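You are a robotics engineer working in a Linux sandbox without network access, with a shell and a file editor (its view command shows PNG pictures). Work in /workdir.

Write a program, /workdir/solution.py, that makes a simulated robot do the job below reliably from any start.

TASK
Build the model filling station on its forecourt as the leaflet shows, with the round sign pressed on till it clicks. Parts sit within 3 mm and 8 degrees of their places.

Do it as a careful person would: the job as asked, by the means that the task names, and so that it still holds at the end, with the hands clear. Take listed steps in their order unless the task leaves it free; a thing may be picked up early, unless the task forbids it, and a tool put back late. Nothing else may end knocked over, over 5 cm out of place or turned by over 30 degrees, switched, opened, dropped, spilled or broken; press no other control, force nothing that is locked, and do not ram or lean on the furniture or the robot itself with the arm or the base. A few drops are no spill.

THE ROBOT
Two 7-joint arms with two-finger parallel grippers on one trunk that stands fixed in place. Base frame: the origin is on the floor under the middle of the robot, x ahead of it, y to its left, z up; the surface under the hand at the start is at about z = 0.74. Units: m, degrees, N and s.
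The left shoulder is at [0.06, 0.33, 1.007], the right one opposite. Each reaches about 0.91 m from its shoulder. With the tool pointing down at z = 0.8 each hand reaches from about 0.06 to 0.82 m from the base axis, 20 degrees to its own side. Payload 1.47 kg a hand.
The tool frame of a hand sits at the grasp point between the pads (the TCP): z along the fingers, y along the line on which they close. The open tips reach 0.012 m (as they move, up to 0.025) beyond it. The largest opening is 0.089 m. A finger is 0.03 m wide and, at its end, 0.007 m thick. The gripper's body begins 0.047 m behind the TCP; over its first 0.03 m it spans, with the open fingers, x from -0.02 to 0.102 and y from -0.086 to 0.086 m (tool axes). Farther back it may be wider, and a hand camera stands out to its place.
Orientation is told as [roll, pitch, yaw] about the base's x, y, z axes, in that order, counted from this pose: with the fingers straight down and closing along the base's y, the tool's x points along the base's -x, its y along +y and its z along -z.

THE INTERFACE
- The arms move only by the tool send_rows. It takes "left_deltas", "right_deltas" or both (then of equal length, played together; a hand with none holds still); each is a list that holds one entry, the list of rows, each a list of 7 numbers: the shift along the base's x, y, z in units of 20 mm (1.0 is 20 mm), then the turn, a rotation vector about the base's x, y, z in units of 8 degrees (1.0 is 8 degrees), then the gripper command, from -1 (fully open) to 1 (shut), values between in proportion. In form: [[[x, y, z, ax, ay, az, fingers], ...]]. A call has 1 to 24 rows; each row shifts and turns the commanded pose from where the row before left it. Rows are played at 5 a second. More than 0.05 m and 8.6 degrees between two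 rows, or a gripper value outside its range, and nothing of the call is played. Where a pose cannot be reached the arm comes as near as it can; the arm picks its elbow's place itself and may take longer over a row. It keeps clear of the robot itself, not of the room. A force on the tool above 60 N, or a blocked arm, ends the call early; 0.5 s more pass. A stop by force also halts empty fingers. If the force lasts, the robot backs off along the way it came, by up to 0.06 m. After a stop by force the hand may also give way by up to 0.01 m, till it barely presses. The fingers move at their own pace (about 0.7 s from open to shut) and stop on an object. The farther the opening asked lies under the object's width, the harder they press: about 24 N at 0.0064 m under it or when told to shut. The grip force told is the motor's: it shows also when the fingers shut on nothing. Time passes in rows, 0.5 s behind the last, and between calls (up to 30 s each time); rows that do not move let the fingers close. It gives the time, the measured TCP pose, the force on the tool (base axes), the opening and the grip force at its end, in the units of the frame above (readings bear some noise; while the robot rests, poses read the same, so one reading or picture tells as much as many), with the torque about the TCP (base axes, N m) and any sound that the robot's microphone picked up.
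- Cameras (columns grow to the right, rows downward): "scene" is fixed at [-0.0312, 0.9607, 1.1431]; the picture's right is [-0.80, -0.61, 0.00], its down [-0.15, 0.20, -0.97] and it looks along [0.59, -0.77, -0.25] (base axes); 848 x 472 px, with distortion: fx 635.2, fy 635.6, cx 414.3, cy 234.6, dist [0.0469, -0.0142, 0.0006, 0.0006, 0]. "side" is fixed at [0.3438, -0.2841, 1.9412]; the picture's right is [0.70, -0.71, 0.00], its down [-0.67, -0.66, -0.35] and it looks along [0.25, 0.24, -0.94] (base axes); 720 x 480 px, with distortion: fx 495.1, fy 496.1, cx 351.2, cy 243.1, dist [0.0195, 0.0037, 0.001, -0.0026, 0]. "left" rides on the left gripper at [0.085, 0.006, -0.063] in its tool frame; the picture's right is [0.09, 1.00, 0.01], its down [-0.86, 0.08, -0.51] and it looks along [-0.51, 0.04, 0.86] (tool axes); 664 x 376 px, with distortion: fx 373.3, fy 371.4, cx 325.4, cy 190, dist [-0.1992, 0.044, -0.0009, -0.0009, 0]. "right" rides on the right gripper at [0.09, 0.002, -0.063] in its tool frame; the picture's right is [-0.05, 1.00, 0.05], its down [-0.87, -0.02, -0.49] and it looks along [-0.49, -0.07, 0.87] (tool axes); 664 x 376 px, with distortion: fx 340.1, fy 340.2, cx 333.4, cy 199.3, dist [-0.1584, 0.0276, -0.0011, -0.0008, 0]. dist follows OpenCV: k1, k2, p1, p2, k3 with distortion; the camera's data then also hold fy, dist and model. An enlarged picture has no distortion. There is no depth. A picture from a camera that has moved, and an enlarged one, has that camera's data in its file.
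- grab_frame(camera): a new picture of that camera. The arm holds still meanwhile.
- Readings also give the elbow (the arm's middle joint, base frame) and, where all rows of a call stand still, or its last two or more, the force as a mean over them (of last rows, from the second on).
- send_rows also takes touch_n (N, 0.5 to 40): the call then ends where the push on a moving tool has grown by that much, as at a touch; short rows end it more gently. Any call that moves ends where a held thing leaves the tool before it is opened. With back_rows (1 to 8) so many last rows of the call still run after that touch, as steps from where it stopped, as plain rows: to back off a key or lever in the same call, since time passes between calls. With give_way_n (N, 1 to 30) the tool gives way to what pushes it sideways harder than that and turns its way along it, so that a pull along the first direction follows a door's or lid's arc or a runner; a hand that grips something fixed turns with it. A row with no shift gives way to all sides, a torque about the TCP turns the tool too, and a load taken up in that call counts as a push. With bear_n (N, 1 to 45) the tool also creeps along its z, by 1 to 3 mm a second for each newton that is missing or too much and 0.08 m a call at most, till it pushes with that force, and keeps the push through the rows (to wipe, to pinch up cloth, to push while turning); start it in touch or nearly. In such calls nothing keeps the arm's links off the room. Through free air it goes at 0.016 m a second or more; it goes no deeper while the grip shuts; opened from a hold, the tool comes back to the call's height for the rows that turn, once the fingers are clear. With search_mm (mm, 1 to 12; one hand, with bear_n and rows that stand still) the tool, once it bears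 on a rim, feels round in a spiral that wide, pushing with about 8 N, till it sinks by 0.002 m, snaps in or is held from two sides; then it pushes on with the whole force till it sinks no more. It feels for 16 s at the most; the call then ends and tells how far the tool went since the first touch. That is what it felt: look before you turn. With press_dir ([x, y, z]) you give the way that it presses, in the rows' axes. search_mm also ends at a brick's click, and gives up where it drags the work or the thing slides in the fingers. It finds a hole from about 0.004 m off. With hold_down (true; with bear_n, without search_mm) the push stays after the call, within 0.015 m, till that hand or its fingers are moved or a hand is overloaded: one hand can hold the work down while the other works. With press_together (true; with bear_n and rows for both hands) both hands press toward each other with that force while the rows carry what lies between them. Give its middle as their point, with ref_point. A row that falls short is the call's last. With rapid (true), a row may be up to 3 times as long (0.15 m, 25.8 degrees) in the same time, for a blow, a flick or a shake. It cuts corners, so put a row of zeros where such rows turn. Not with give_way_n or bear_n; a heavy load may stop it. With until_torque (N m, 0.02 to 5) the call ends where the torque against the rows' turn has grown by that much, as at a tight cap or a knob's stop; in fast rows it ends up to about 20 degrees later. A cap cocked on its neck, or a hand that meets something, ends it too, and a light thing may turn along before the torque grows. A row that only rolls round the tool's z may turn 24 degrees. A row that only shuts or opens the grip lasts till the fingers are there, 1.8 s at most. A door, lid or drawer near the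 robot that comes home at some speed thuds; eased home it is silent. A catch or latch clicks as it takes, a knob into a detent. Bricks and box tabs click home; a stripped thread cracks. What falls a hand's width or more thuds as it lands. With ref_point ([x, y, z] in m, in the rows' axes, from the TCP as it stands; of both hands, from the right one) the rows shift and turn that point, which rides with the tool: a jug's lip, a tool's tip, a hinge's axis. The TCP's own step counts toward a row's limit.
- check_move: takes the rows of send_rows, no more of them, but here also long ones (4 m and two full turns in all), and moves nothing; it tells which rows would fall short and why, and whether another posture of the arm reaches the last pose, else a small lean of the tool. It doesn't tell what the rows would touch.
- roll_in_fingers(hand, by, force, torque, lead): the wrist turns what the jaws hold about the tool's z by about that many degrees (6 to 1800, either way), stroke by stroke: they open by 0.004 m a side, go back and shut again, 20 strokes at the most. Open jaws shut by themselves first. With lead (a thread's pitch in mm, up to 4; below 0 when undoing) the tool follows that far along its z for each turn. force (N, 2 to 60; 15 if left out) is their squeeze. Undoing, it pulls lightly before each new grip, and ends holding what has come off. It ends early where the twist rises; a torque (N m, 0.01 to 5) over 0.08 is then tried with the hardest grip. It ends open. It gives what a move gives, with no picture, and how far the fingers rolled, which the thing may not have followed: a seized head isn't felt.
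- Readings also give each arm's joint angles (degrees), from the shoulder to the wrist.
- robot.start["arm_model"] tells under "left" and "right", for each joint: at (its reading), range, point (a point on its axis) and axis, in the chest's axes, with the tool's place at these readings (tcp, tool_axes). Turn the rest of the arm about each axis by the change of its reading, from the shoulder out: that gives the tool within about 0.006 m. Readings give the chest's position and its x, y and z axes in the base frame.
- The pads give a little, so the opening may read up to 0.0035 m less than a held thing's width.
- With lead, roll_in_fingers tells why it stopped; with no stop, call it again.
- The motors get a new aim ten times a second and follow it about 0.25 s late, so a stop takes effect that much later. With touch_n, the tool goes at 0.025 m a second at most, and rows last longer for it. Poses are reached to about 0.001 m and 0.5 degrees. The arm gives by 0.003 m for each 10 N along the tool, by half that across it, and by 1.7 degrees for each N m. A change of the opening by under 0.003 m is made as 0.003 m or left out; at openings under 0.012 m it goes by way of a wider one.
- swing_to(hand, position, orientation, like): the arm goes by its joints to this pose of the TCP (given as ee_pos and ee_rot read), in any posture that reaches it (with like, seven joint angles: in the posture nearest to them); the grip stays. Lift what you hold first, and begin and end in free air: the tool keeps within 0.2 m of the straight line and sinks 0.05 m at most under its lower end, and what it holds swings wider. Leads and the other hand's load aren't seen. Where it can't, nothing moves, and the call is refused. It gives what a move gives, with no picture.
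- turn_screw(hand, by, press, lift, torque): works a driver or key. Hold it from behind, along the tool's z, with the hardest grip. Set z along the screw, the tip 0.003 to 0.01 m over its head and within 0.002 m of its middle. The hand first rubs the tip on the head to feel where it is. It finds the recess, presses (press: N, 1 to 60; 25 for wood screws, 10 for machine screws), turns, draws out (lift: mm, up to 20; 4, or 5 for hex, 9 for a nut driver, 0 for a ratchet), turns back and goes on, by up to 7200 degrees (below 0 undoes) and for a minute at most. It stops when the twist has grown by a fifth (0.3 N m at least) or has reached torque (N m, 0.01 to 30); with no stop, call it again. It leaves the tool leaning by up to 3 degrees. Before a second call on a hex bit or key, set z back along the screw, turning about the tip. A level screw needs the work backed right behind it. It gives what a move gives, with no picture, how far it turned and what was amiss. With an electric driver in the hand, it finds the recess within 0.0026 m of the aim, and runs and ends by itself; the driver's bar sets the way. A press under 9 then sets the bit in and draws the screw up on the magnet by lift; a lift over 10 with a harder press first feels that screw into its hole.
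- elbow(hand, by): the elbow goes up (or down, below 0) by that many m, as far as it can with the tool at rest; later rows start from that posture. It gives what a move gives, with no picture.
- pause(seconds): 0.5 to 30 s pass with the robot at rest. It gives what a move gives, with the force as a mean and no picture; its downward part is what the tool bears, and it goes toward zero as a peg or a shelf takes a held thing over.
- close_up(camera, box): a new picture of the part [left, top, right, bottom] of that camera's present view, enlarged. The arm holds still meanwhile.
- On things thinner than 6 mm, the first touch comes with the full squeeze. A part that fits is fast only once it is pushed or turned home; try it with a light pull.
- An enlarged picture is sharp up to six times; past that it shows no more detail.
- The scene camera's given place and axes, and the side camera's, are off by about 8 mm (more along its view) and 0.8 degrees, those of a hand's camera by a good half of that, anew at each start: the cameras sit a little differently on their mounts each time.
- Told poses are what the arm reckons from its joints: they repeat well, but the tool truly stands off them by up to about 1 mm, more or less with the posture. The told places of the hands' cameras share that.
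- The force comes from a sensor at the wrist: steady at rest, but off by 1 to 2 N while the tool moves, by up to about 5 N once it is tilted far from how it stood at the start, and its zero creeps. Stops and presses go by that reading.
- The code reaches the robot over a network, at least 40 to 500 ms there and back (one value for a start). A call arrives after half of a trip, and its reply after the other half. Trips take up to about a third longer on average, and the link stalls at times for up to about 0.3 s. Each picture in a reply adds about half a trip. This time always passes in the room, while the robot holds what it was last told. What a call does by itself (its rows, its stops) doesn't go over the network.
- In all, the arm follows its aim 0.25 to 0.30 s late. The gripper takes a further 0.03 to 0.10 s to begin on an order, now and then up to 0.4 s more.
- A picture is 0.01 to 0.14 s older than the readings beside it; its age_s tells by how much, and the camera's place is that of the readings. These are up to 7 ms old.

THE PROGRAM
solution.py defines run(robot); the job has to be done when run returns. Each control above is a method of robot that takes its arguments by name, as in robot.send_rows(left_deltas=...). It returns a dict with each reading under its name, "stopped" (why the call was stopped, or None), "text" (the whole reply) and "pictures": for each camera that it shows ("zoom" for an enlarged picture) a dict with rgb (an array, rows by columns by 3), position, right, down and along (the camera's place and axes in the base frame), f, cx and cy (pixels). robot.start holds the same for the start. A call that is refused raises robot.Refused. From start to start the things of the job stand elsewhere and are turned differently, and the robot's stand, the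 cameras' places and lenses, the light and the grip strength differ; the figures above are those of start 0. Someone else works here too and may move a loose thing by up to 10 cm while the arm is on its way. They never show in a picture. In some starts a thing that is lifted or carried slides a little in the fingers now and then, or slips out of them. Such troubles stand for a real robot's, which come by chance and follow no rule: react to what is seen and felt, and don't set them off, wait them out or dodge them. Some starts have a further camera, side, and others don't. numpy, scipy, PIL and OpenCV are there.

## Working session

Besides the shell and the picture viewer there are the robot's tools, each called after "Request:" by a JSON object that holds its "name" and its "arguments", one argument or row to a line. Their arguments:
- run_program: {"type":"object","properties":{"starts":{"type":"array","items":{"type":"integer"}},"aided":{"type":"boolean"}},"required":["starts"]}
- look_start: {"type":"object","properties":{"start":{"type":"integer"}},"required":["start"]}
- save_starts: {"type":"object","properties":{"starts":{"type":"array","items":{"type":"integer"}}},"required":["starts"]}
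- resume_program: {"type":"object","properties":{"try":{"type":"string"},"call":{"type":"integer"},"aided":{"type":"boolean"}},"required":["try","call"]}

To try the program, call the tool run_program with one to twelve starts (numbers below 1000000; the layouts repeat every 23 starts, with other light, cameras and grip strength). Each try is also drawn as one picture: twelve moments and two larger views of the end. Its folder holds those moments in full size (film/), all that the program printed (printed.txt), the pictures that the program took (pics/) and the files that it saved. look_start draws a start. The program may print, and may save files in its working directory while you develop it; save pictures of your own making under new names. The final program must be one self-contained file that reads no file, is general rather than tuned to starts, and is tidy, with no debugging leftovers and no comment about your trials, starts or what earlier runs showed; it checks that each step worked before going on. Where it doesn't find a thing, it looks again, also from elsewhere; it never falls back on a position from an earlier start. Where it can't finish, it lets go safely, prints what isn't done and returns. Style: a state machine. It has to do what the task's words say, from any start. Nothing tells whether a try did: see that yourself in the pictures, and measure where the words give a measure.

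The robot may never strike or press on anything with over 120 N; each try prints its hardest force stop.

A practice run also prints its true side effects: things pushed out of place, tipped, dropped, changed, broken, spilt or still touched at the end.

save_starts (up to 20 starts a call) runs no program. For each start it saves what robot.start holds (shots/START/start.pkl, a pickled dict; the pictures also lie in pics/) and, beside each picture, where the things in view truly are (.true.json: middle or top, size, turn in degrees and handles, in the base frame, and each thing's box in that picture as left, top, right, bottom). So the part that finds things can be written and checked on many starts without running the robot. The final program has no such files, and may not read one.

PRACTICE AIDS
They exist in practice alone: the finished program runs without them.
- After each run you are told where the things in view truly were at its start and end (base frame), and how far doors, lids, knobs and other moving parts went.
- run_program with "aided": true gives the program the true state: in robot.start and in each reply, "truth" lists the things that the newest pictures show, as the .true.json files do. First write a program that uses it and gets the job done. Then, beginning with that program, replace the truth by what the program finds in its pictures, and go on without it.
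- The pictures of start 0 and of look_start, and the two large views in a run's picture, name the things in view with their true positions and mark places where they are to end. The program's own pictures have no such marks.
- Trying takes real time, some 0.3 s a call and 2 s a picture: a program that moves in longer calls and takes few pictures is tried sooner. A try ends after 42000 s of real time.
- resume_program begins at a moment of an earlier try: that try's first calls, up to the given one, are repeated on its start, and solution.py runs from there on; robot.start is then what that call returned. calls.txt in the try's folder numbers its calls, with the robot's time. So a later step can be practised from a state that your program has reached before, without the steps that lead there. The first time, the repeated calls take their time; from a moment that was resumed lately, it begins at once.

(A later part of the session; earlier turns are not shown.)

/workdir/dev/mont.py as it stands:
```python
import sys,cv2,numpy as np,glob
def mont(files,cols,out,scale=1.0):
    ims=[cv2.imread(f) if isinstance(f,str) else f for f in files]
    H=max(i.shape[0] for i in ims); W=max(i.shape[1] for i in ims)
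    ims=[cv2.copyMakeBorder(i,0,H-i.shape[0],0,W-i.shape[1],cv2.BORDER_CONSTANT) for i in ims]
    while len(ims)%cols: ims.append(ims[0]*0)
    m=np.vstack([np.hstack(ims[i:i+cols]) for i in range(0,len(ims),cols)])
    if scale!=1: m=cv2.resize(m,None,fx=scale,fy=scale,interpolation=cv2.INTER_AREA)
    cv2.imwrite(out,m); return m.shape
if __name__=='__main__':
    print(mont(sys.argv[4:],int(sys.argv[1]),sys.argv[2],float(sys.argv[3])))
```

View /workdir/tmp/m.png

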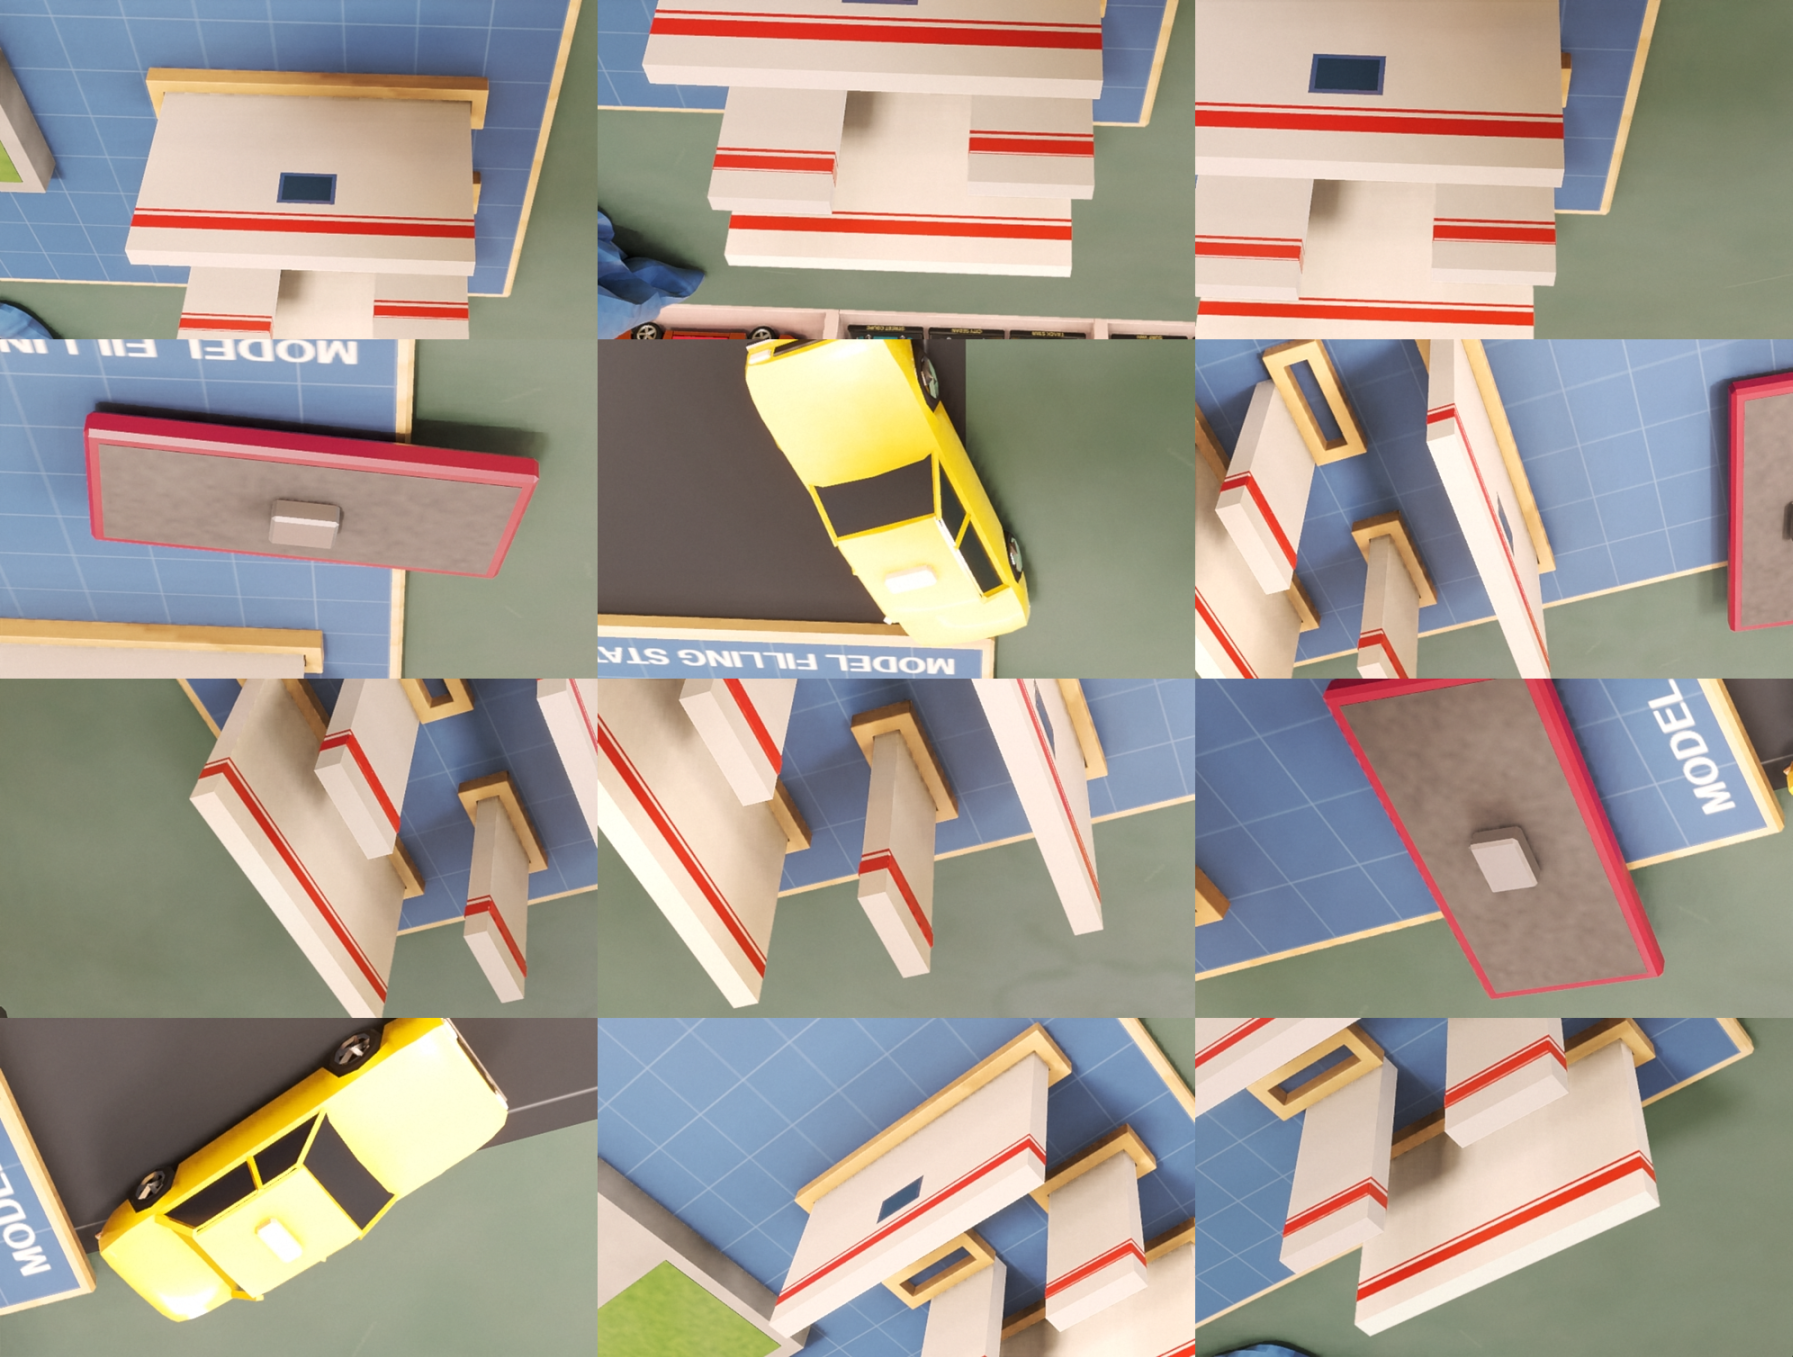

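Request:
{"name": "save_starts", "arguments": {
  "starts": [23,25,27,33,46,48,50,56,69,71,102,140]
}}

```text
shots/23: start.pkl, pics/000_scene.true.json, pics/000_right.true.json, pics/000_left.true.json, pics/000_side.true.json
shots/25: start.pkl, pics/000_scene.true.json, pics/000_right.true.json, pics/000_left.true.json, pics/000_side.true.json
shots/27: start.pkl, pics/000_scene.true.json, pics/000_right.true.json, pics/000_left.true.json, pics/000_side.true.json
shots/33: start.pkl, pics/000_scene.true.json, pics/000_right.true.json, pics/000_left.true.json, pics/000_side.true.json
shots/46: start.pkl, pics/000_scene.true.json, pics/000_right.true.json, pics/000_left.true.json, pics/000_side.true.json
shots/48: start.pkl, pics/000_scene.true.json, pics/000_right.true.json, pics/000_left.true.json, pics/000_side.true.json
shots/50: start.pkl, pics/000_scene.true.json, pics/000_right.true.json, pics/000_left.true.json, pics/000_side.true.json
shots/56: start.pkl, pics/000_scene.true.json, pics/000_right.true.json, pics/000_left.true.json, pics/000_side.true.json
shots/69: start.pkl, pics/000_scene.true.json, pics/000_right.true.json, pics/000_left.true.json, pics/000_side.true.json
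shots/71: start.pkl, pics/000_scene.true.json, pics/000_right.true.json, pics/000_left.true.json, pics/000_side.true.json
shots/102: start.pkl, pics/000_scene.true.json, pics/000_right.true.json, pics/000_left.true.json, pics/000_side.true.json
shots/140: start.pkl, pics/000_scene.true.json, pics/000_right.true.json, pics/000_left.true.json, pics/000_side.true.json
```

```bash
cd /workdir; cat > dev/truth.py <<'E'
import json,glob,pickle,numpy as np
def things(s):
    T={}
    for f in glob.glob(f'/workdir/shots/{s}/pics/*.true.json'):
        for t in json.load(open(f))['things']:
            if 'size' in t: T[(t['name'],tuple(t['centre']))]=t
    return [T[k] for k in sorted(T)]
E
cat > /tmp/l2.py <<'E'
import sys; sys.path.insert(0,'dev')
from truth import *
ab={'canopy column':'col','green fuel pump':'gp','red fuel pump':'rp','long shop wall':'LW','shop front':'SF','short shop wall':'sw','sign pole':'pole','round sign':'sign','shop roof':'roof','station canopy':'can','model taxi':'taxi','plaster forecourt':'FC'}
for s in list(range(23)):
    o=[]
    for t in things(s):
        if t['name'] not in ab: continue
        c=t['centre']; d=min(np.hypot(c[0]-.06,c[1]-y) for y in(.33,-.33))
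        if d>0.70 or t['tilt'] not in(0,93): o.append(f"{ab[t['name']]}:{d:.2f}"+(f"/t{t['tilt']}" if t['tilt'] not in(0,93) else ''))
    print(s,' '.join(o))
for s in (0,23,46,69,2,25,48,71,10,33,56,102):
    print(s,list(pickle.load(open(f'shots/{s}/start.pkl','rb'))['pictures'])[-1],[(ab[t['name']],*t['centre'][:2],int(t['yaw']),t['tilt']) for t in things(s) if ab.get(t['name']) in('FC','SF','sign','pole')])
E
python3 /tmp/l2.py
```

```text
0 col:0.73 col:0.74 SF:0.70 pole:0.75
1 col:0.79 col:0.80 SF:0.72 roof:0.54/t6 pole:0.78
2 col:0.72 SF:0.79 sw:0.71 sw:0.74 can:0.42/t5
3 col:0.76 col:0.76 taxi:0.41/t7 SF:0.72 pole:0.78
4 taxi:0.79 can:0.78
5 col:0.76 col:0.75 LW:0.72 taxi:0.42/t11 pole:0.77
6 col:0.74 col:0.76 pole:0.73
7 taxi:0.70/t7 can:0.74
8 taxi:0.42/t7 SF:0.71 pole:0.70 can:0.42/t6
9 sign:0.61/t90 can:0.79
10 col:0.72 LW:0.71 pole:0.71
11 col:0.72 col:0.74 taxi:0.39/t7
12 col:0.72 col:0.72 LW:0.72 pole:0.73
13 col:0.72 col:0.74 pole:0.73
14 col:0.76 col:0.75 taxi:0.42/t7 SF:0.71 pole:0.73 can:0.45/t5
15 col:0.70 col:0.72 taxi:0.41/t7 SF:0.72 pole:0.71 can:0.41/t5
16 col:0.71 col:0.71 LW:0.72
17 col:0.70 taxi:0.38/t2 SF:0.71 pole:0.71
18 taxi:0.80 can:0.75
19 taxi:0.86 can:0.77
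20 col:0.78 col:0.82 gp:0.70 taxi:0.41/t7 rp:0.70 pole:0.80
21 col:0.79 col:0.77 gp:0.70 LW:0.72 taxi:0.45/t2 sign:0.72 roof:0.40/t7 pole:0.78
22 taxi:0.75 sign:0.56/t95 can:0.73
0 side [('FC', 0.626, -0.005, -86, 0), ('sign', 0.622, -0.224, -103, 93), ('SF', 0.762, 0.267, 94, 0), ('pole', 0.81, -0.296, 96, 0)]
23 side [('FC', 0.626, -0.005, -86, 0), ('sign', 0.622, -0.224, -103, 93), ('SF', 0.762, 0.267, 94, 0), ('pole', 0.81, -0.296, 96, 0)]
46 side [('FC', 0.626, -0.005, -86, 0), ('sign', 0.622, -0.224, -103, 93), ('SF', 0.762, 0.267, 94, 0), ('pole', 0.81, -0.296, 96, 0)]
69 side [('FC', 0.626, -0.005, -86, 0), ('sign', 0.622, -0.224, -103, 93), ('SF', 0.762, 0.267, 94, 0), ('pole', 0.81, -0.296, 96, 0)]
2 side [('FC', 0.653, 0.003, -98, 0), ('sign', 0.61, -0.299, -158, 93), ('SF', 0.843, 0.241, 82, 0), ('pole', 0.73, -0.333, 93, 0)]
25 side [('FC', 0.653, 0.003, -98, 0), ('sign', 0.61, -0.299, -158, 93), ('SF', 0.843, 0.241, 82, 0), ('pole', 0.73, -0.333, 93, 0)]
48 side [('FC', 0.653, 0.003, -98, 0), ('sign', 0.61, -0.299, -158, 93), ('SF', 0.843, 0.241, 82, 0), ('pole', 0.73, -0.333, 93, 0)]
71 side [('sign', 0.61, -0.299, -158, 93), ('SF', 0.843, 0.241, 82, 0), ('pole', 0.73, -0.333, 93, 0)]
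10 side [('FC', 0.614, -0.007, -88, 0), ('sign', 0.67, -0.308, 150, 0), ('SF', 0.657, 0.256, 92, 0), ('pole', 0.771, -0.343, 108, 0)]
33 side [('FC', 0.614, -0.007, -88, 0), ('sign', 0.67, -0.308, 150, 0), ('SF', 0.657, 0.256, 92, 0), ('pole', 0.771, -0.343, 108, 0)]
56 side [('FC', 0.614, -0.007, -88, 0), ('sign', 0.67, -0.308, 150, 0), ('SF', 0.657, 0.256, 92, 0), ('pole', 0.771, -0.343, 108, 0)]
102 side [('sign', 0.67, -0.308, 150, 0), ('SF', 0.657, 0.256, 92, 0), ('pole', 0.771, -0.343, 108, 0)]
```

```bash
cd /workdir; cat > dev/pb.py <<'E'
import numpy as np, pickle, time, cv2
from scipy.spatial.transform import Rotation as Rot
R0=np.diag([-1.,1,-1])
def rpy2R(a): return Rot.from_euler('xyz',a,degrees=True).as_matrix()@R0
def R2rpy(R): return Rot.from_matrix(R@R0).as_euler('xyz',degrees=True)
def Rz(a): return Rot.from_euler('z',a,degrees=True).as_matrix()
def skew(a): return np.array([[0,-a[2],a[1]],[a[2],0,-a[0]],[-a[1],a[0],0]])
class Kin:
    def __init__(s,m,chest):
        s.at=np.radians(m['at']); s.rng=np.radians(m['range']); s.pt=np.array(m['point'])+chest
        s.ax=np.array(m['axis']); s.ax/=np.linalg.norm(s.ax,axis=1)[:,None]
        s.tcp=np.array(m['tcp'])+chest; s.R=Rot.from_matrix(np.array(m['tool_axes']).T).as_matrix()
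    def fk(s,q):
        n=len(q); R=np.tile(np.eye(3),(n,1,1)); t=np.zeros((n,3)); P=[];A=[]
        for i in range(7):
            P.append(R@s.pt[i]+t); A.append(R@s.ax[i]); K=skew(s.ax[i]); a=(q[:,i]-s.at[i])[:,None,None]
            R=R@(np.eye(3)+np.sin(a)*K+(1-np.cos(a))*(K@K)); t=P[-1]-R@s.pt[i]
        return R@s.tcp+t,R@s.R,np.stack(P,1),np.stack(A,1)
    def ik(s,p,R,q0,it=80):
        q=np.array(q0,float)
        for k in range(it):
            pp,RR,P,A=s.fk(q)
            e=np.c_[p-pp,0.3*Rot.from_matrix(R@RR.transpose(0,2,1)).as_rotvec()]
            J=np.concatenate([np.cross(A,pp[:,None]-P),0.3*A],2); J[:,2]=0
            dq=(J@np.linalg.solve(J.transpose(0,2,1)@J+1e-4*np.eye(6),e[...,None]))[...,0]
            dq*=np.minimum(1,0.3/np.maximum(np.abs(dq).max(1,keepdims=True),1e-9))
            q=q+dq; q[:,6]=(q[:,6]+np.pi)%(2*np.pi)-np.pi; q[:,:6]=np.clip(q[:,:6],s.rng[:6,0]+.03,s.rng[:6,1]-.03)
        return q,np.linalg.norm(e,axis=1)
class B:
    def __init__(s,robot):
        s.r=robot; s.last=robot.start; s.g={'left':-1,'right':-1}; s.shots=[]
        st=robot.start if 'arm_model' in robot.start else pickle.load(open('/workdir/shots/0/start.pkl','rb'))
        s.K={h:Kin(st['arm_model'][h],np.array(st['chest position'])) for h in s.g}
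        s.cam={h:st['pictures'][h] for h in st['pictures']}
        s.ct={}
        for h in s.g:
            c=s.cam[h]; p=np.array(st[h+'_ee_pos']); R=rpy2R(st[h+'_ee_rot'])
            s.ct[h]=(R.T@(c['position']-p),R.T@np.array([c['right'],c['down'],c['along']]).T)
    def pose(s,h): return np.array(s.last[h+'_ee_pos']), rpy2R(s.last[h+'_ee_rot'])
    def log(s,tag,h,p=None):
        L=s.last
        print(tag,h,'' if p is None else np.round(p,4),'->',L[h+'_ee_pos'],L[h+'_ee_rot'],L['stopped'],'F',L[h+'_force'],'w',L[h+'_grip_width'],L[h+'_finger_force'],'q',np.round(L[h+'_joint angles']).astype(int),'t',L['time_s'],[l for l in L['text'].split('\n') if not l.startswith(('left_','right_','chest','time_s'))])
    def move(s,h,p,R=None,g=None,step=0.045,ang=8,**kw):
        p0,Ra=s.pose(h)
        if R is None: R=Ra
        d=np.array(p)-p0; rv=Rot.from_matrix(R@Ra.T).as_rotvec(degrees=True)
        n=int(max(1,np.ceil(np.linalg.norm(d)/step),np.ceil(np.linalg.norm(rv)/ang)))
        if g is not None: s.g[h]=g
        rows=[list(d/n/0.02)+list(rv/n/8)+[s.g[h]] for _ in range(n)]
        for i in range(0,len(rows),24):
            s.last=s.r.send_rows(**{h+'_deltas':[rows[i:i+24]]},**kw); s.log('move',h,p)
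    def rel(s,h,d,n=1,**kw):
        s.last=s.r.send_rows(**{h+'_deltas':[[list(np.array(d)/n/0.02)+[0,0,0,s.g[h]]]*n]},**kw); s.log('rel',h,d)
    def grip(s,h,w):
        s.g[h]=float(np.clip(1-2*w/0.089,-1,1)); s.rel(h,[0,0,0])
    def swing(s,h,p,R):
        sg=1 if h=='right' else -1
        az=np.arctan2(p[1]+sg*0.33,p[0]-0.06)
        q,e=s.K[h].ik(np.array(p)[None],R[None],np.array([[sg*az,.2,0,1.4,0,1.2,0]]))
        try:
            s.last=s.r.swing_to(hand=h,position=[float(v) for v in p],orientation=[float(v) for v in R2rpy(R)],like=[float(v) for v in np.degrees(q[0])])
            print(np.round(np.degrees(q[0])).astype(int),round(e[0],4),end=' '); s.log('swing',h,p); return True
        except s.r.Refused as ex: print('refused',np.round(np.degrees(q[0])),e,ex); return False
    def look(s,h,P,dist,az,el,roll=0):
        """camera sits at azimuth az / elevation el from P; roll 0: camera is on the upper side of the tool"""
        a,e=np.radians([az,el]); along=-np.array([np.cos(e)*np.cos(a),np.cos(e)*np.sin(a),np.sin(e)])
        right=np.array([-np.sin(a),np.cos(a),0]); down=np.cross(along,right)
        Rc=np.array([right,down,along]).T@Rz(roll); R=Rc@s.ct[h][1].T
        return s.swing(h,np.array(P)-dist*along-R@s.ct[h][0],R)
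    def shot(s,h,box=None,tag=''):
        r=s.r.grab_frame(camera=h) if box is None else s.r.close_up(camera=h,box=[int(v) for v in box])
        p=r['pictures'][h if box is None else 'zoom']
        s.shots.append(dict(p,tag=tag,truth=r.get('truth'),hand=h,box=box,read={k:v for k,v in s.last.items() if k not in('pictures','text','truth','arm_model')})); return p
    def zoom(s,h,P,size,tag=''):
        c=s.cam[h]
        if h in s.g:
            p,R=s.pose(h); pos=p+R@s.ct[h][0]; Rc=(R@s.ct[h][1]).T
        else: pos=c['position']; Rc=np.array([c['right'],c['down'],c['along']])
        q=Rc@(np.array(P)-pos)
        K=np.array([[c['f'],0,c['cx']],[0,c['fy'],c['cy']],[0,0,1]])
        uv=cv2.projectPoints(q.reshape(1,3),np.zeros(3),np.zeros(3),K,np.array(c['dist'],float))[0].ravel()
        H,W=c['rgb'].shape[:2]
        hh=min(H/2,size/2*c['f']/q[2]); ww=hh*W/H
        uv=np.clip(uv,[ww,hh],[W-ww,H-hh])
        return s.shot(h,[uv[0]-ww,uv[1]-hh,uv[0]+ww,uv[1]+hh],tag)
    def save(s): pickle.dump(s.shots,open('shots.pkl','wb'))
def T(robot,name,k=0): return [t for t in robot.start['truth'] if t['name']==name][k]
E
cat dev/pb.py > solution.py; cat >> solution.py <<'E'
def run(robot):
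    b=B(robot)
    try: go(b,robot)
    finally: b.save()
def go(b,robot):
    fc=T(robot,'plaster forecourt'); c=np.array(fc['centre'])+[0,0,0.01]; Rf=Rz(fc['yaw'])
    b.swing('right',[0.45,-0.25,1.05],rpy2R([0,0,180]))
    for i in range(3): b.rel('right',[0,0,0])
    for i in range(6): b.rel('right',[0.0003,0,0])
    for i in range(3): b.rel('right',[0,0,0])
    for i in range(4): b.rel('right',[-0.0003,0,0])
    for az,el,roll,d in ((180,88,0,0.3),(180,80,90,0.28),(180,80,-90,0.28),(180,55,0,0.27),(270,55,0,0.27),(0,65,180,0.27),(90,65,180,.27)):
        if not b.look('right',c,d,az,el,roll): continue
        b.shot('right',[0,0,664,376],'full')
        for x in (-0.075,0.075):
            for y in (-0.05,0.05):
                b.zoom('right',c+Rf@[x,y,0],0.105,'fcq')
E
```

```text
(no output)
```

Request:
{"name": "run_program", "arguments": {
  "starts": [0],
  "aided": true
}}

```text
start 0: the program ran to its end; ended at 74 s after 54 calls; force stops 0; side effects: none; picture: runs/007_start0/film.png
truly, at the start (base frame, m): shop front middle [0.762, 0.267, 0.786], turned 94.0 degrees; long shop wall middle [0.657, 0.26, 0.786], turned -86.0 degrees; short shop wall middle [0.706, 0.304, 0.786], turned -176.0 degrees; short shop wall middle [0.726, 0.23, 0.786], turned -177.0 degrees; shop roof middle [0.545, 0.312, 0.757], turned 87.0 degrees; red fuel pump middle [0.668, -0.205, 0.777], turned 118.0 degrees; green fuel pump middle [0.674, -0.259, 0.777], turned -28.0 degrees; canopy column middle [0.786, -0.204, 0.798], turned 90.0 degrees; canopy column middle [0.781, -0.237, 0.798], turned 16.0 degrees; station canopy middle [0.605, -0.296, 0.754], turned 138.0 degrees; sign pole middle [0.81, -0.296, 0.798], turned 96.0 degrees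; model taxi middle [0.406, 0.304, 0.756], turned -155.0 degrees; round sign middle [0.622, -0.224, 0.754], turned -103.0 degrees; plaster forecourt middle [0.626, -0.005, 0.758], turned -86.0 degrees; blue project board middle [0.656, -0.003, 0.75], turned -86.0 degrees
truly, at the end (base frame, m): shop front middle [0.762, 0.267, 0.786], turned 94.0 degrees; long shop wall middle [0.657, 0.26, 0.786], turned -86.0 degrees; short shop wall middle [0.706, 0.304, 0.786], turned -176.0 degrees; short shop wall middle [0.726, 0.23, 0.786], turned -177.0 degrees; shop roof middle [0.545, 0.312, 0.757], turned 87.0 degrees; red fuel pump middle [0.668, -0.205, 0.777], turned 118.0 degrees; green fuel pump middle [0.674, -0.259, 0.777], turned -28.0 degrees; canopy column middle [0.786, -0.204, 0.798], turned 90.0 degrees; canopy column middle [0.781, -0.237, 0.798], turned 16.0 degrees; station canopy middle [0.605, -0.296, 0.754], turned 138.0 degrees; sign pole middle [0.81, -0.296, 0.798], turned 96.0 degrees; model taxi middle [0.406, 0.304, 0.756], turned -155.0 degrees; round sign middle [0.622, -0.224, 0.754], turned -103.0 degrees; plaster forecourt middle [0.626, -0.005, 0.758], turned -86.0 degrees; blue project board middle [0.656, -0.003, 0.75], turned -86.0 degrees; club t-shirt middle [0.92, 0.05, 0.776], its own corners (two of the hem, then the upper outer ends) [[0.92, -0.031, 0.741], [0.896, 0.047, 0.741], [1.015, 0.076, 0.743], [0.857, -0.014, 0.744]], the middle of its top edge [0.964, 0.147, 0.741], 17% lying open
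low a turn about the tool's z of: [170.0, -190.0]"]
rel right [0 0 0] -> [0.4515, -0.2498, 1.0497] [0.0, -0.1, 179.9] None F [-0.2, -0.1, -0.1] w 0.0889 0.0 q [ 12 -15   0 119   0  76  12] t 18.9 ["right joints allow a turn about the tool's z of: [170.0, -190.0]"]
rel right [-0.0003  0.      0.    ] -> [0.4515, -0.2498, 1.0497] [0.0, -0.1, 179.9] None F [-0.2, -0.1, -0.3] w 0.0889 0.1 q [ 12 -15   0 119   0  76  12] t 20.2 ["right joints allow a turn about the tool's z of: [170.0, -190.0]"]
rel right [-0.0003  0.      0.    ] -> [0.4515, -0.2498, 1.0497] [0.0, -0.1, 179.9] None F [-0.3, -0.1, -0.3] w 0.0889 0.0 q [ 12 -15   0 119   0  76  12] t 21.4 ["right joints allow a turn about the tool's z of: [170.0, -190.0]"]
rel right [-0.0003  0.      0.    ] -> [0.4515, -0.2498, 1.0497] [0.0, -0.1, 179.9] None F [-0.3, -0.1, -0.3] w 0.0889 0.0 q [ 12 -15   0 119   0  76  12] t 22.7 ["right joints allow a turn about the tool's z of: [170.0, -190.0]"]
rel right [-0.0003  0.      0.    ] -> [0.4508, -0.2503, 1.0501] [0.0, -0.1, 179.9] None F [0.1, -0.1, 0.0] w 0.0889 0.0 q [ 12 -16   0 119   0  76  12] t 23.9 ["right joints allow a turn about the tool's z of: [170.0, -190.0]"]
[ 37  11   0 112 -35  38  59] 0.0 swing right [ 0.5715 -0.0116  0.9679] -> [0.5717, -0.0127, 0.968] [4.6, 31.1, -176.7] None F [-0.6, -0.2, -0.1] w 0.0889 0.1 q [ 36  11   1 112 -35  38  59] t 26.9 []
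refused [ 45.  67.   0.  18. -26. 110. 130.] [0.00427732] it found no way there; nothing moved
[  22   14    0  110   38   38 -100] 0.0 swing right [ 0.601  -0.0525  0.9481] -> [0.6009, -0.0519, 0.9481] [15.7, 28.2, -81.2] None F [-0.3, 0.3, -0.3] w 0.0889 0.0 q [ 18  14   4 110  37  38 -99] t 36.1 []
[  51   11    0  135 -105   49  139] 0.0 swing right [ 0.4886 -0.0116  0.8814] -> [0.4885, -0.0116, 0.8809] [8.9, 63.9, -173.2] None F [-0.5, -0.3, -0.4] w 0.0889 0.1 q [  52   12   -1  134 -105   49  139] t 45.6 []
[  -1   34    0  101   72   71 -136] 0.0 swing right [ 0.6326 -0.1424  0.8814] -> [0.6331, -0.143, 0.8815] [9.4, 64.0, -82.9] None F [0.3, -0.1, -0.9] w 0.0889 0.1 q [  -3   34    2  101   72   70 -136] t 55.8 []
[30 43  0 60 -5 75 28] 0.0 swing right [ 0.6555 -0.0116  0.9437] -> [0.6553, -0.0109, 0.9442] [3.1, 4.2, -176.8] None F [-0.3, 0.0, 0.0] w 0.0889 0.0 q [30 43  0 60 -4 75 28] t 63.8 []
[ 31  40   0  66   2  70 -63] 0.0 swing right [0.6326 0.0245 0.9437] -> [0.6326, 0.0248, 0.9433] [3.0, 4.1, -86.9] None F [0.1, -0.1, -0.1] w 0.0889 0.1 q [ 30  40   1  66   2  70 -62] t 70.4 []
```

```bash
cd /workdir; head -14 runs/007_start0/printed.txt | cut -c1-150; python3 -c "
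import pickle
S=pickle.load(open('runs/007_start0/shots.pkl','rb'))
for s in S[:3]: print(s['box'],s['f'],s['cx'],s['cy'],s['rgb'].shape)
"
```

```text
[ 12 -16   0 120   0  76  12] 0.0 swing right [ 0.45 -0.25  1.05] -> [0.4501, -0.2497, 1.0499] [0.0, -0.1, 179.8] None F [-0.3, -0.1, -0.3] w 0.0889 0
rel right [0 0 0] -> [0.4501, -0.2497, 1.05] [0.0, -0.1, 179.9] None F [-0.1, -0.1, -0.3] w 0.0889 0.0 q [ 12 -16   0 119   0  76  12] t 5.3 ["right j
rel right [0 0 0] -> [0.4501, -0.2497, 1.05] [0.0, -0.1, 179.9] None F [-0.2, -0.1, -0.3] w 0.0889 0.1 q [ 12 -16   0 119   0  76  12] t 6.5 ["right j
rel right [0 0 0] -> [0.4501, -0.2497, 1.05] [0.0, -0.1, 179.9] None F [-0.2, 0.0, -0.1] w 0.0889 0.1 q [ 12 -16   0 119   0  76  12] t 7.8 ["right jo
rel right [0.0003 0.     0.    ] -> [0.4501, -0.2497, 1.05] [0.0, -0.1, 179.9] None F [-0.3, 0.0, -0.1] w 0.0889 0.1 q [ 12 -16   0 119   0  76  12] t
rel right [0.0003 0.     0.    ] -> [0.4501, -0.2497, 1.05] [0.0, -0.1, 179.9] None F [-0.3, -0.1, -0.2] w 0.0889 0.0 q [ 12 -16   0 119   0  76  12] 
rel right [0.0003 0.     0.    ] -> [0.451, -0.2505, 1.05] [0.0, -0.1, 179.9] None F [-0.1, 0.0, -0.2] w 0.0889 0.1 q [ 12 -16   0 119   0  76  12] t 
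rel right [0.0003 0.     0.    ] -> [0.4515, -0.2497, 1.0498] [0.0, -0.1, 179.9] None F [-0.2, -0.1, -0.2] w 0.0889 0.1 q [ 12 -15   0 119   0  76  12
rel right [0.0003 0.     0.    ] -> [0.4515, -0.2498, 1.0497] [0.0, -0.1, 179.9] None F [-0.2, 0.0, -0.1] w 0.0889 0.1 q [ 12 -15   0 119   0  76  12]
rel right [0.0003 0.     0.    ] -> [0.4515, -0.2498, 1.0497] [0.0, -0.1, 179.9] None F [-0.3, -0.2, -0.2] w 0.0889 0.1 q [ 12 -15   0 119   0  76  12
rel right [0 0 0] -> [0.4515, -0.2498, 1.0497] [0.0, -0.1, 179.9] None F [-0.3, -0.1, -0.2] w 0.0889 0.0 q [ 12 -15   0 119   0  76  12] t 16.4 ["righ
rel right [0 0 0] -> [0.4515, -0.2498, 1.0497] [0.0, -0.1, 179.9] None F [-0.4, -0.2, -0.2] w 0.0889 0.1 q [ 12 -15   0 119   0  76  12] t 17.7 ["righ
rel right [0 0 0] -> [0.4515, -0.2498, 1.0497] [0.0, -0.1, 179.9] None F [-0.2, -0.1, -0.1] w 0.0889 0.0 q [ 12 -15   0 119   0  76  12] t 18.9 ["righ
rel right [-0.0003  0.      0.    ] -> [0.4515, -0.2498, 1.0497] [0.0, -0.1, 179.9] None F [-0.2, -0.1, -0.3] w 0.0889 0.1 q [ 12 -15   0 119   0  76 
[0, 0, 664, 376] 269.5 331.8 199.2 (377, 664, 3)
[np.float64(146.07656561695012), np.float64(201.74345427509212), np.float64(357.6328358784428), np.float64(321.5403783990699)] 988.3 590.0 -5.0 (377, 664, 3)
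[np.float64(140.04791875174365), np.float64(90.8476389860798), np.float64(349.1862968555573), np.float64(209.2753952617333)] 1004.1 615.1 346.0 (377, 664, 3)
```

```bash
cd /workdir; cat > /tmp/o.py <<'E'
import pickle,numpy as np,cv2,sys
sys.path.insert(0,'dev')
from pb import *
S=pickle.load(open('runs/007_start0/shots.pkl','rb'))
c=np.array([0.626,-0.005,0.768]); Rf=Rz(-86)
k=5
xs=np.arange(-160*k,160*k)/k; ys=-np.arange(-105*k,105*k)/k
X,Y=np.meshgrid(xs,ys); P=np.stack([X,Y,0*X],-1)/1000@Rf.T+c
out=np.zeros(X.shape+(3,),np.uint8)
for s in S[0:5]:
    q=(P-s['position'])@np.array([s['right'],s['down'],s['along']]).T
    u=(q[...,0]/q[...,2]*s['f']+s['cx']).astype('f4'); v=(q[...,1]/q[...,2]*s['f']+s['cy']).astype('f4')
    im=cv2.remap(s['rgb'],u,v,cv2.INTER_LINEAR); m=(u>0)&(u<663)&(v>0)&(v<375)
    out[m]=im[m]
out=out[...,::-1].copy()
for x in range(-160,160,10):
    for y in range(-100,110,10):
        cv2.circle(out,((x+160)*k,(105-y)*k),1 if x%50 or y%50 else 3,(0,0,255),-1)
cv2.imwrite('tmp/m.png',out)
E
python3 /tmp/o.py
```

```text
(no output)
```

View /workdir/tmp/m.png

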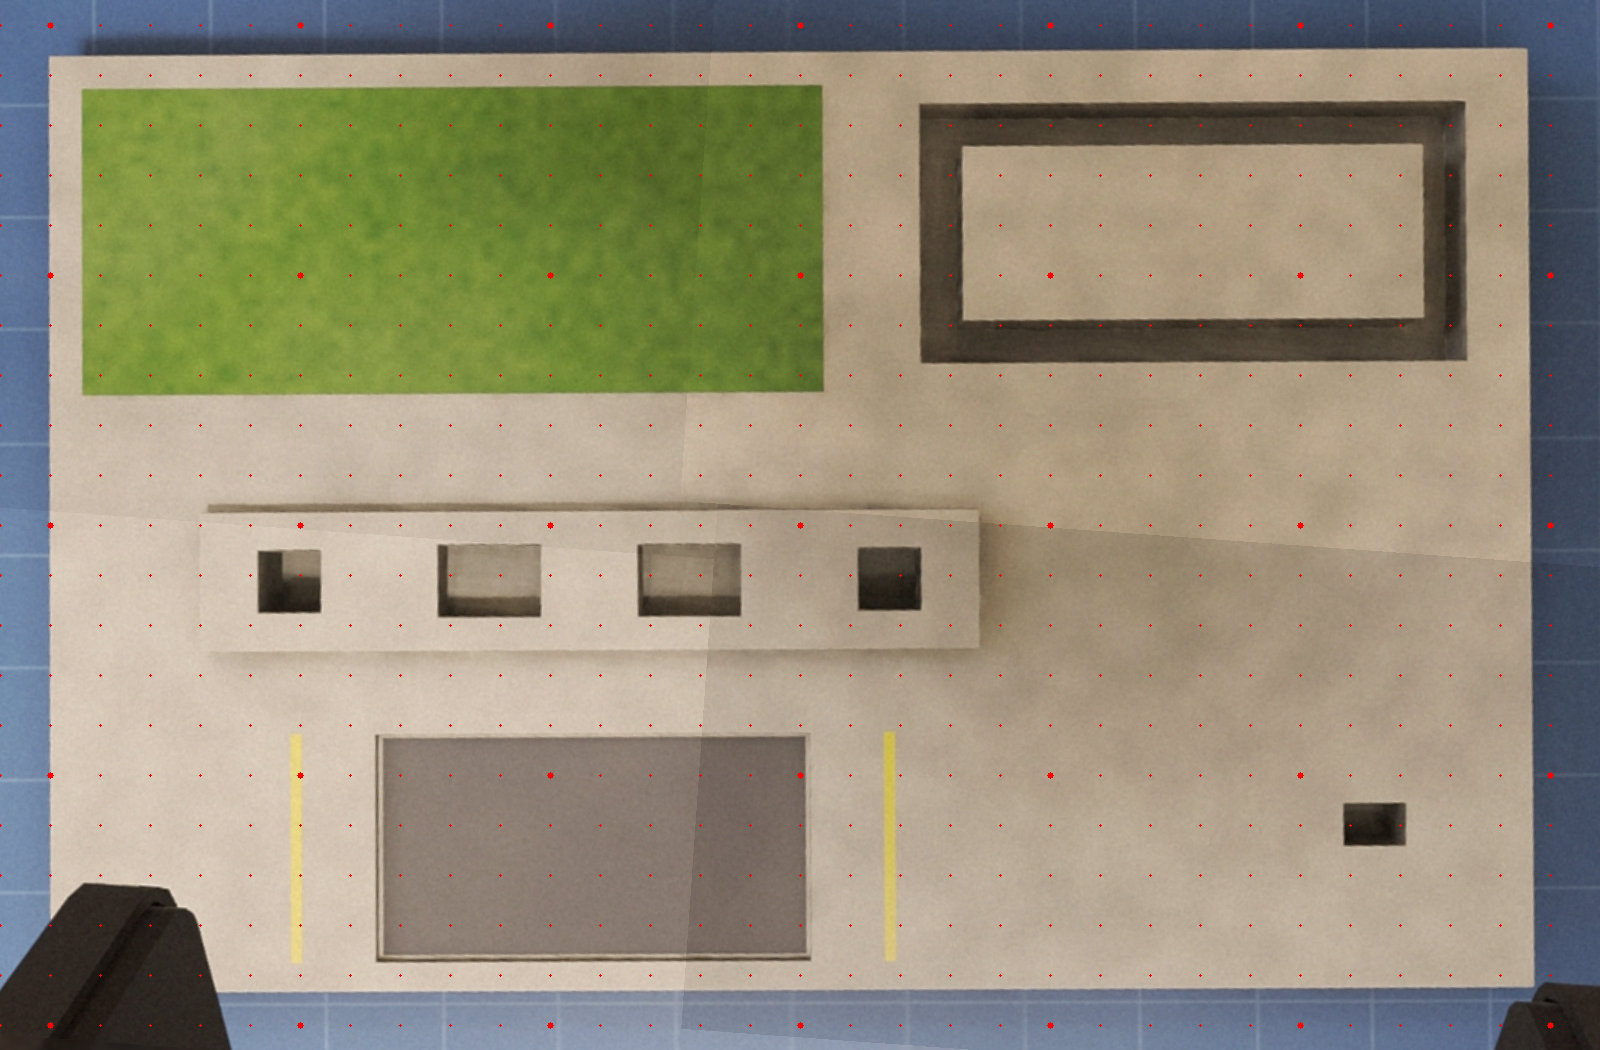

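```bash
cd /workdir; cat > dev/fitlib.py <<'E'
"""Offline measuring tools (development only)."""
import numpy as np, cv2, pickle
from scipy.spatial.transform import Rotation as Rot
from scipy.optimize import least_squares
def pose(p=(0,0,0),R=None):
    T=np.eye(4); T[:3,3]=p
    if R is not None: T[:3,:3]=R
    return T
def twist(v): return pose(v[:3],Rot.from_rotvec(v[3:6]).as_matrix())
def Rz(a): return Rot.from_euler('z',a,degrees=True).as_matrix()
def app(T,P): return P@T[:3,:3].T+T[:3,3]
class V:
    def __init__(s,d):
        s.d=d; s.rgb=d['rgb']; s.img=cv2.GaussianBlur(d['rgb'].astype('f4'),(0,0),0.8)
        s.T=pose(d['position'],Rot.from_matrix(np.array([d['right'],d['down'],d['along']]).T).as_matrix())
        s.f=d['f']; s.c=np.array([d['cx'],d['cy']]); s.H,s.W=s.rgb.shape[:2]
    def proj(s,Q): return Q[...,:2]/Q[...,2:]*s.f+s.c
def match(v,Q,Dq,rng_m,minrng=2.5,thr=4):
    """Q: samples in camera frame, Dq directions. returns idx, normal, offset, strength"""
    uv=v.proj(Q); t=v.proj(Q+Dq*1e-3)-uv; L=np.linalg.norm(t,axis=1); t/=L[:,None]+1e-9
    n=np.c_[-t[:,1],t[:,0]]
    r=np.maximum(minrng,rng_m*v.f/np.abs(Q[:,2])); ok=(Q[:,2]>0.03)&(uv[:,0]>4)&(uv[:,0]<v.W-5)&(uv[:,1]>4)&(uv[:,1]<v.H-5)
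    idx=np.where(ok)[0]
    if not len(idx): return idx,n[idx],np.zeros(0),np.zeros(0)
    uv,t,n,r=uv[idx],t[idx],n[idx],r[idx]
    R=int(np.ceil(r.max()))+2; o=np.arange(-R,R+.1,.5); prof=0
    for k in(-2,0,2):
        p=(uv[:,None]+n[:,None]*o[None,:,None]+t[:,None]*k).astype('f4')
        prof=prof+cv2.remap(v.img,p[...,0],p[...,1],cv2.INTER_LINEAR,borderMode=cv2.BORDER_REPLICATE)/3
    g=np.linalg.norm(prof[:,2:]-prof[:,:-2],axis=2); o=o[1:-1]
    pk=(g[:,1:-1]>=g[:,2:])&(g[:,1:-1]>g[:,:-2])&(np.abs(o[1:-1])<r[:,None])
    sc=pk*np.sqrt(g[:,1:-1])*np.exp(-.5*(o[1:-1]/r[:,None])**2*2)
    j=sc.argmax(1)+1; a=np.arange(len(j)); gm=g[a,j]
    off=o[j]+.25*(g[a,j-1]-g[a,j+1])/np.minimum(g[a,j-1]-2*gm+g[a,j+1],-1e-6)
    k=(sc.max(1)>0)&(gm>thr)
    return idx[k],n[k],((uv*n).sum(1)+off)[k],gm[k]
def rect(cx,cy,hx,hy,z,n=None,sp=0.002):
    """samples of a level rectangle; n fixes the counts"""
    P=[];D=[]
    nx,ny=n
    for s in(-1,1):
        t=np.linspace(-1,1,nx+2)[1:-1]; P.append(np.c_[cx+hx*t,cy+s*hy+0*t,z+0*t]); D.append(np.tile([1.,0,0],(nx,1)))
        t=np.linspace(-1,1,ny+2)[1:-1]; P.append(np.c_[cx+s*hx+0*t,cy+hy*t,z+0*t]); D.append(np.tile([0,1.,0],(ny,1)))
    return np.vstack(P),np.vstack(D)
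def draw(v,Qs,scale=1,col=(0,255,0)):
    im=cv2.resize(v.rgb[...,::-1],None,fx=scale,fy=scale).copy()
    for u in v.proj(Qs):
        if abs(u).max()<1e4: cv2.circle(im,(int(((u[0]+.5)*scale-.5)*16),int(((u[1]+.5)*scale-.5)*16)),12,col,-1,cv2.LINE_AA,4)
    return im
E
cat > /tmp/fc.py <<'E'
import sys; sys.path.insert(0,'dev')
from fitlib import *
S=[V(s) for s in pickle.load(open('runs/007_start0/shots.pkl','rb'))]
for i,v in enumerate(S): v.g=i//5
G=S[-1].g+1
Rs={'out':(0,0,150,95,0),'grass':(-69,57,75,31,0.3),'go':(82,58.5,55.3,26.3,0),'gi':(82,58.5,46.7,17.7,0),'isl':(-40,-12,78,14,4),
 'c1':(-100,-12,6.3,6.3,4),'p1':(-60,-12,10.3,7.3,4),'p2':(-20,-12,10.3,7.3,4),'c2':(20,-12,6.3,6.3,4),'pole':(118,-62,6.3,4.3,0),'y1':(-100,-66,1.2,23,0),'y2':(20,-66,1.2,23,0),'bay':(-40,-66,44,23,0)}
names=list(Rs); r0=np.array([Rs[k] for k in names],float)/1000
ns=[(max(4,int(r[2]*1000)),max(4,int(r[3]*1000))) for r in r0]
def model(r):
    o=[rect(*r[i],n=ns[i]) for i in range(len(r))]
    return np.vstack([a for a,b in o]),np.vstack([b for a,b in o])
def cams(x,free):
    X=twist(x[:6]); F=pose([.626,-.005,.768]+x[6:9],Rz(-86+np.degrees(x[9])))
    return [np.linalg.inv(v.T@X@(twist(x[10+6*v.g:16+6*v.g]) if free else np.eye(4)))@F for v in S]
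x=np.zeros(10+6*G); r=r0.copy()
def solve(x,r,rng,free,dims,sel=None):
    P,D=model(r); Ts=cams(x,free); M=[]
    for v,T in zip(S,Ts):
        m=match(v,app(T,P),D@T[:3,:3].T,rng)
        if sel is not None: k=sel[m[0]]; m=[a[k] for a in m]
        M.append(m)
    nx=len(x) if free else 10
    def res(y):
        xx=x.copy(); xx[:nx]=y[:nx]; rr=r.copy()
        if dims: rr[1:]=y[nx:].reshape(-1,5)
        P=model(rr)[0]; o=[]
        for v,T,m in zip(S,cams(xx,free),M):
            Q=app(T,P[m[0]]); o.append(((v.proj(Q)*m[1]).sum(1)-m[2])*(1 if v.f>500 else .5))
        return np.r_[np.concatenate(o),xx[10:]*np.tile([1e3]*3+[5e2]*3,G)]
    y=np.r_[x[:nx],r[1:].ravel() if dims else []]
    s=least_squares(res,y,loss='cauchy',f_scale=max(.4,rng*1000),x_scale=1e-3,max_nfev=12)
    x=x.copy(); x[:nx]=s.x[:nx]; r=r.copy()
    if dims: r[1:]=s.x[nx:].reshape(-1,5)
    print(rng,np.median(np.abs(s.fun)).round(3),np.round(x[:10]*1000,2))
    return x,r
gid=np.concatenate([[i]*(2*(a+b)) for i,(a,b) in enumerate(ns)])
for rng in(.008,.005,.003): x,r=solve(x,r,rng,0,0,gid<2)
for rng in(.002,.001): x,r=solve(x,r,rng,1,0,gid<4)
for rng in(.0015,.0008,.0005): x,r=solve(x,r,rng,1,1)
print(np.round(x[10:].reshape(-1,6)*1000,2))
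for k,a in zip(names,r): print(k,np.round(a*1000,2))
pickle.dump((x,r),open('tmp/fc.pkl','wb'))
from mont import mont
P=model(r)[0]; Ts=cams(x,1)
mont([draw(S[i],app(Ts[i],P)) for i in(11,13,14,16)],2,'tmp/m.png')
E
time python3 /tmp/fc.py
```

```text
0.008 0.269 [ 2.18  2.07  0.81  3.27 -0.52  3.33 -0.01  0.02 -4.42  0.17]
0.005 0.215 [ 2.25  2.54  0.88  4.82 -0.51  4.01 -0.05 -0.03 -4.62  0.06]
0.003 0.206 [ 2.28  2.47  0.89  4.66 -0.56  3.89 -0.03 -0.01 -4.62  0.34]
0.002 0.206 [ 2.91  3.64  0.82  5.17 -1.02  0.92 -1.15 -1.07 -4.82  2.22]
0.001 0.189 [ 3.11  3.34  0.67  4.91 -0.75 -0.41 -1.01 -0.75 -4.62  3.69]
0.0015 0.116 [ 3.09  2.66  0.83  5.36 -2.77  2.19 -0.01  0.09 -4.52  2.42]
0.0008 0.105 [ 3.08  2.65  0.88  5.4  -2.81  2.49  0.01  0.14 -4.58  2.08]
0.0005 0.102 [ 3.05  2.66  0.91  5.44 -2.77  2.44 -0.    0.14 -4.61  2.13]
[[-0.07  0.06 -0.05  0.02  0.07  0.16]
 [-0.16  0.05  0.01  0.15  0.28  0.01]
 [-0.05 -0.07  0.02  0.04  0.15 -0.21]
 [ 0.1   0.02  0.22 -0.36 -0.42  0.28]
 [ 0.3   0.   -0.25 -0.1   0.03 -0.02]
 [-0.06 -0.06  0.03  0.24 -0.16 -0.21]]
out [  0.   0. 150.  95.   0.]
grass [-68.04  57.02  75.08  31.1    0.43]
go [ 8.195e+01  5.800e+01  5.534e+01  2.631e+01 -3.000e-02]
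gi [ 8.198e+01  5.800e+01  4.671e+01  1.769e+01 -4.000e-02]
isl [-40.05 -12.02  77.89  13.92   3.86]
c1 [-99.96 -12.01   6.28   6.27   4.04]
p1 [-59.97 -12.    10.32   7.32   3.94]
p2 [-19.98 -11.99  10.31   7.31   3.9 ]
c2 [ 19.98 -11.99   6.28   6.29   4.  ]
pole [ 1.180e+02 -6.201e+01  6.270e+00  4.290e+00  1.000e-02]
y1 [-100.    -65.99    1.13   23.11    0.21]
y2 [ 20.   -66.01   1.1   23.1    0.29]
bay [-40.44 -66.2   43.45  22.66   0.62]
real	0m17.136s
user	0m26.632s
sys	0m0.416s
```

```bash
cd /workdir; sed -i "s/'t',L\['time_s'\],\[l for l in L\['text'\].split('\\\\n') if not l.startswith(('left_','right_','chest','time_s'))\]/'t',L['time_s'],[l for l in L['text'].split('\\\\n') if not l.startswith(('left_','right_','chest','time_s','left joints','right joints'))]/" dev/pb.py; cat dev/pb.py > solution.py; cat >> solution.py <<'E'
def run(robot):
    b=B(robot)
    try: go(b,robot)
    finally: b.save()
def go(b,robot):
    fc=T(robot,'plaster forecourt'); c=np.array(fc['centre'])+[0,0,0.006]; Rf=Rz(fc['yaw'])
    up=lambda h: b.move(h,[*b.pose(h)[0][:2],max(1.05,b.pose(h)[0][2])]) if b.pose(h)[0][2]<0.97 else None
    b.swing('right',[0.45,-0.25,1.05],rpy2R([0,0,180]))
    for az,el,roll,d in ((180,80,0,0.33),(180,50,0,0.3),(110,50,0,0.3),(250,50,0,.3),(60,65,180,.3)):
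        if not b.look('right',[0.70,-0.24,0.78],d,az,el,roll): continue
        for n,k,sz in (('red fuel pump',0,0.07),('green fuel pump',0,0.07),('round sign',0,0.06),('station canopy',0,0.13),('canopy column',0,0.11),('sign pole',0,0.11)):
            b.zoom('right',T(robot,n,k)['centre'],sz,n)
        b.zoom('right',np.array(T(robot,'canopy column',0)['centre'])+[0,0,.047],0.03,'coltop')
        b.zoom('right',np.array(T(robot,'sign pole',0)['centre'])+[0,0,.047],0.03,'poletop')
    b.swing('right',[0.4,-0.5,1.05],rpy2R([0,0,180]))
    b.swing('left',[0.45,0.3,1.05],rpy2R([0,0,180]))
    for az,el,roll,d in ((180,85,0,0.3),(180,80,90,0.28),(180,55,0,0.27),(270,65,180,.27)):
        if not b.look('left',c,d,az,el,roll): continue
        b.zoom('left',c,0.21,'fc')
    for az,el,roll,d in ((180,88,0,0.33),(180,50,0,0.3),(120,50,0,0.3),(240,50,0,.3),(300,65,180,.3),(10,70,180,.25)):
        if not b.look('left',[0.70,0.27,0.78],d,az,el,roll): continue
        for n,k,sz in (('long shop wall',0,0.12),('shop front',0,0.12),('short shop wall',0,0.09),('short shop wall',1,0.09)):
            b.zoom('left',T(robot,n,k)['centre'],sz,n)
    for az,el,roll,d in ((180,88,0,0.33),(120,45,0,0.27),(240,45,0,.27),(0,60,180,.3),(300,60,180,.3)):
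        if not b.look('left',[0.48,0.31,0.76],d,az,el,roll): continue
        for n,k,sz in (('shop roof',0,0.1),('model taxi',0,0.11)):
            b.zoom('left',T(robot,n,k)['centre'],sz,n)
E
```

```text
(no output)
```

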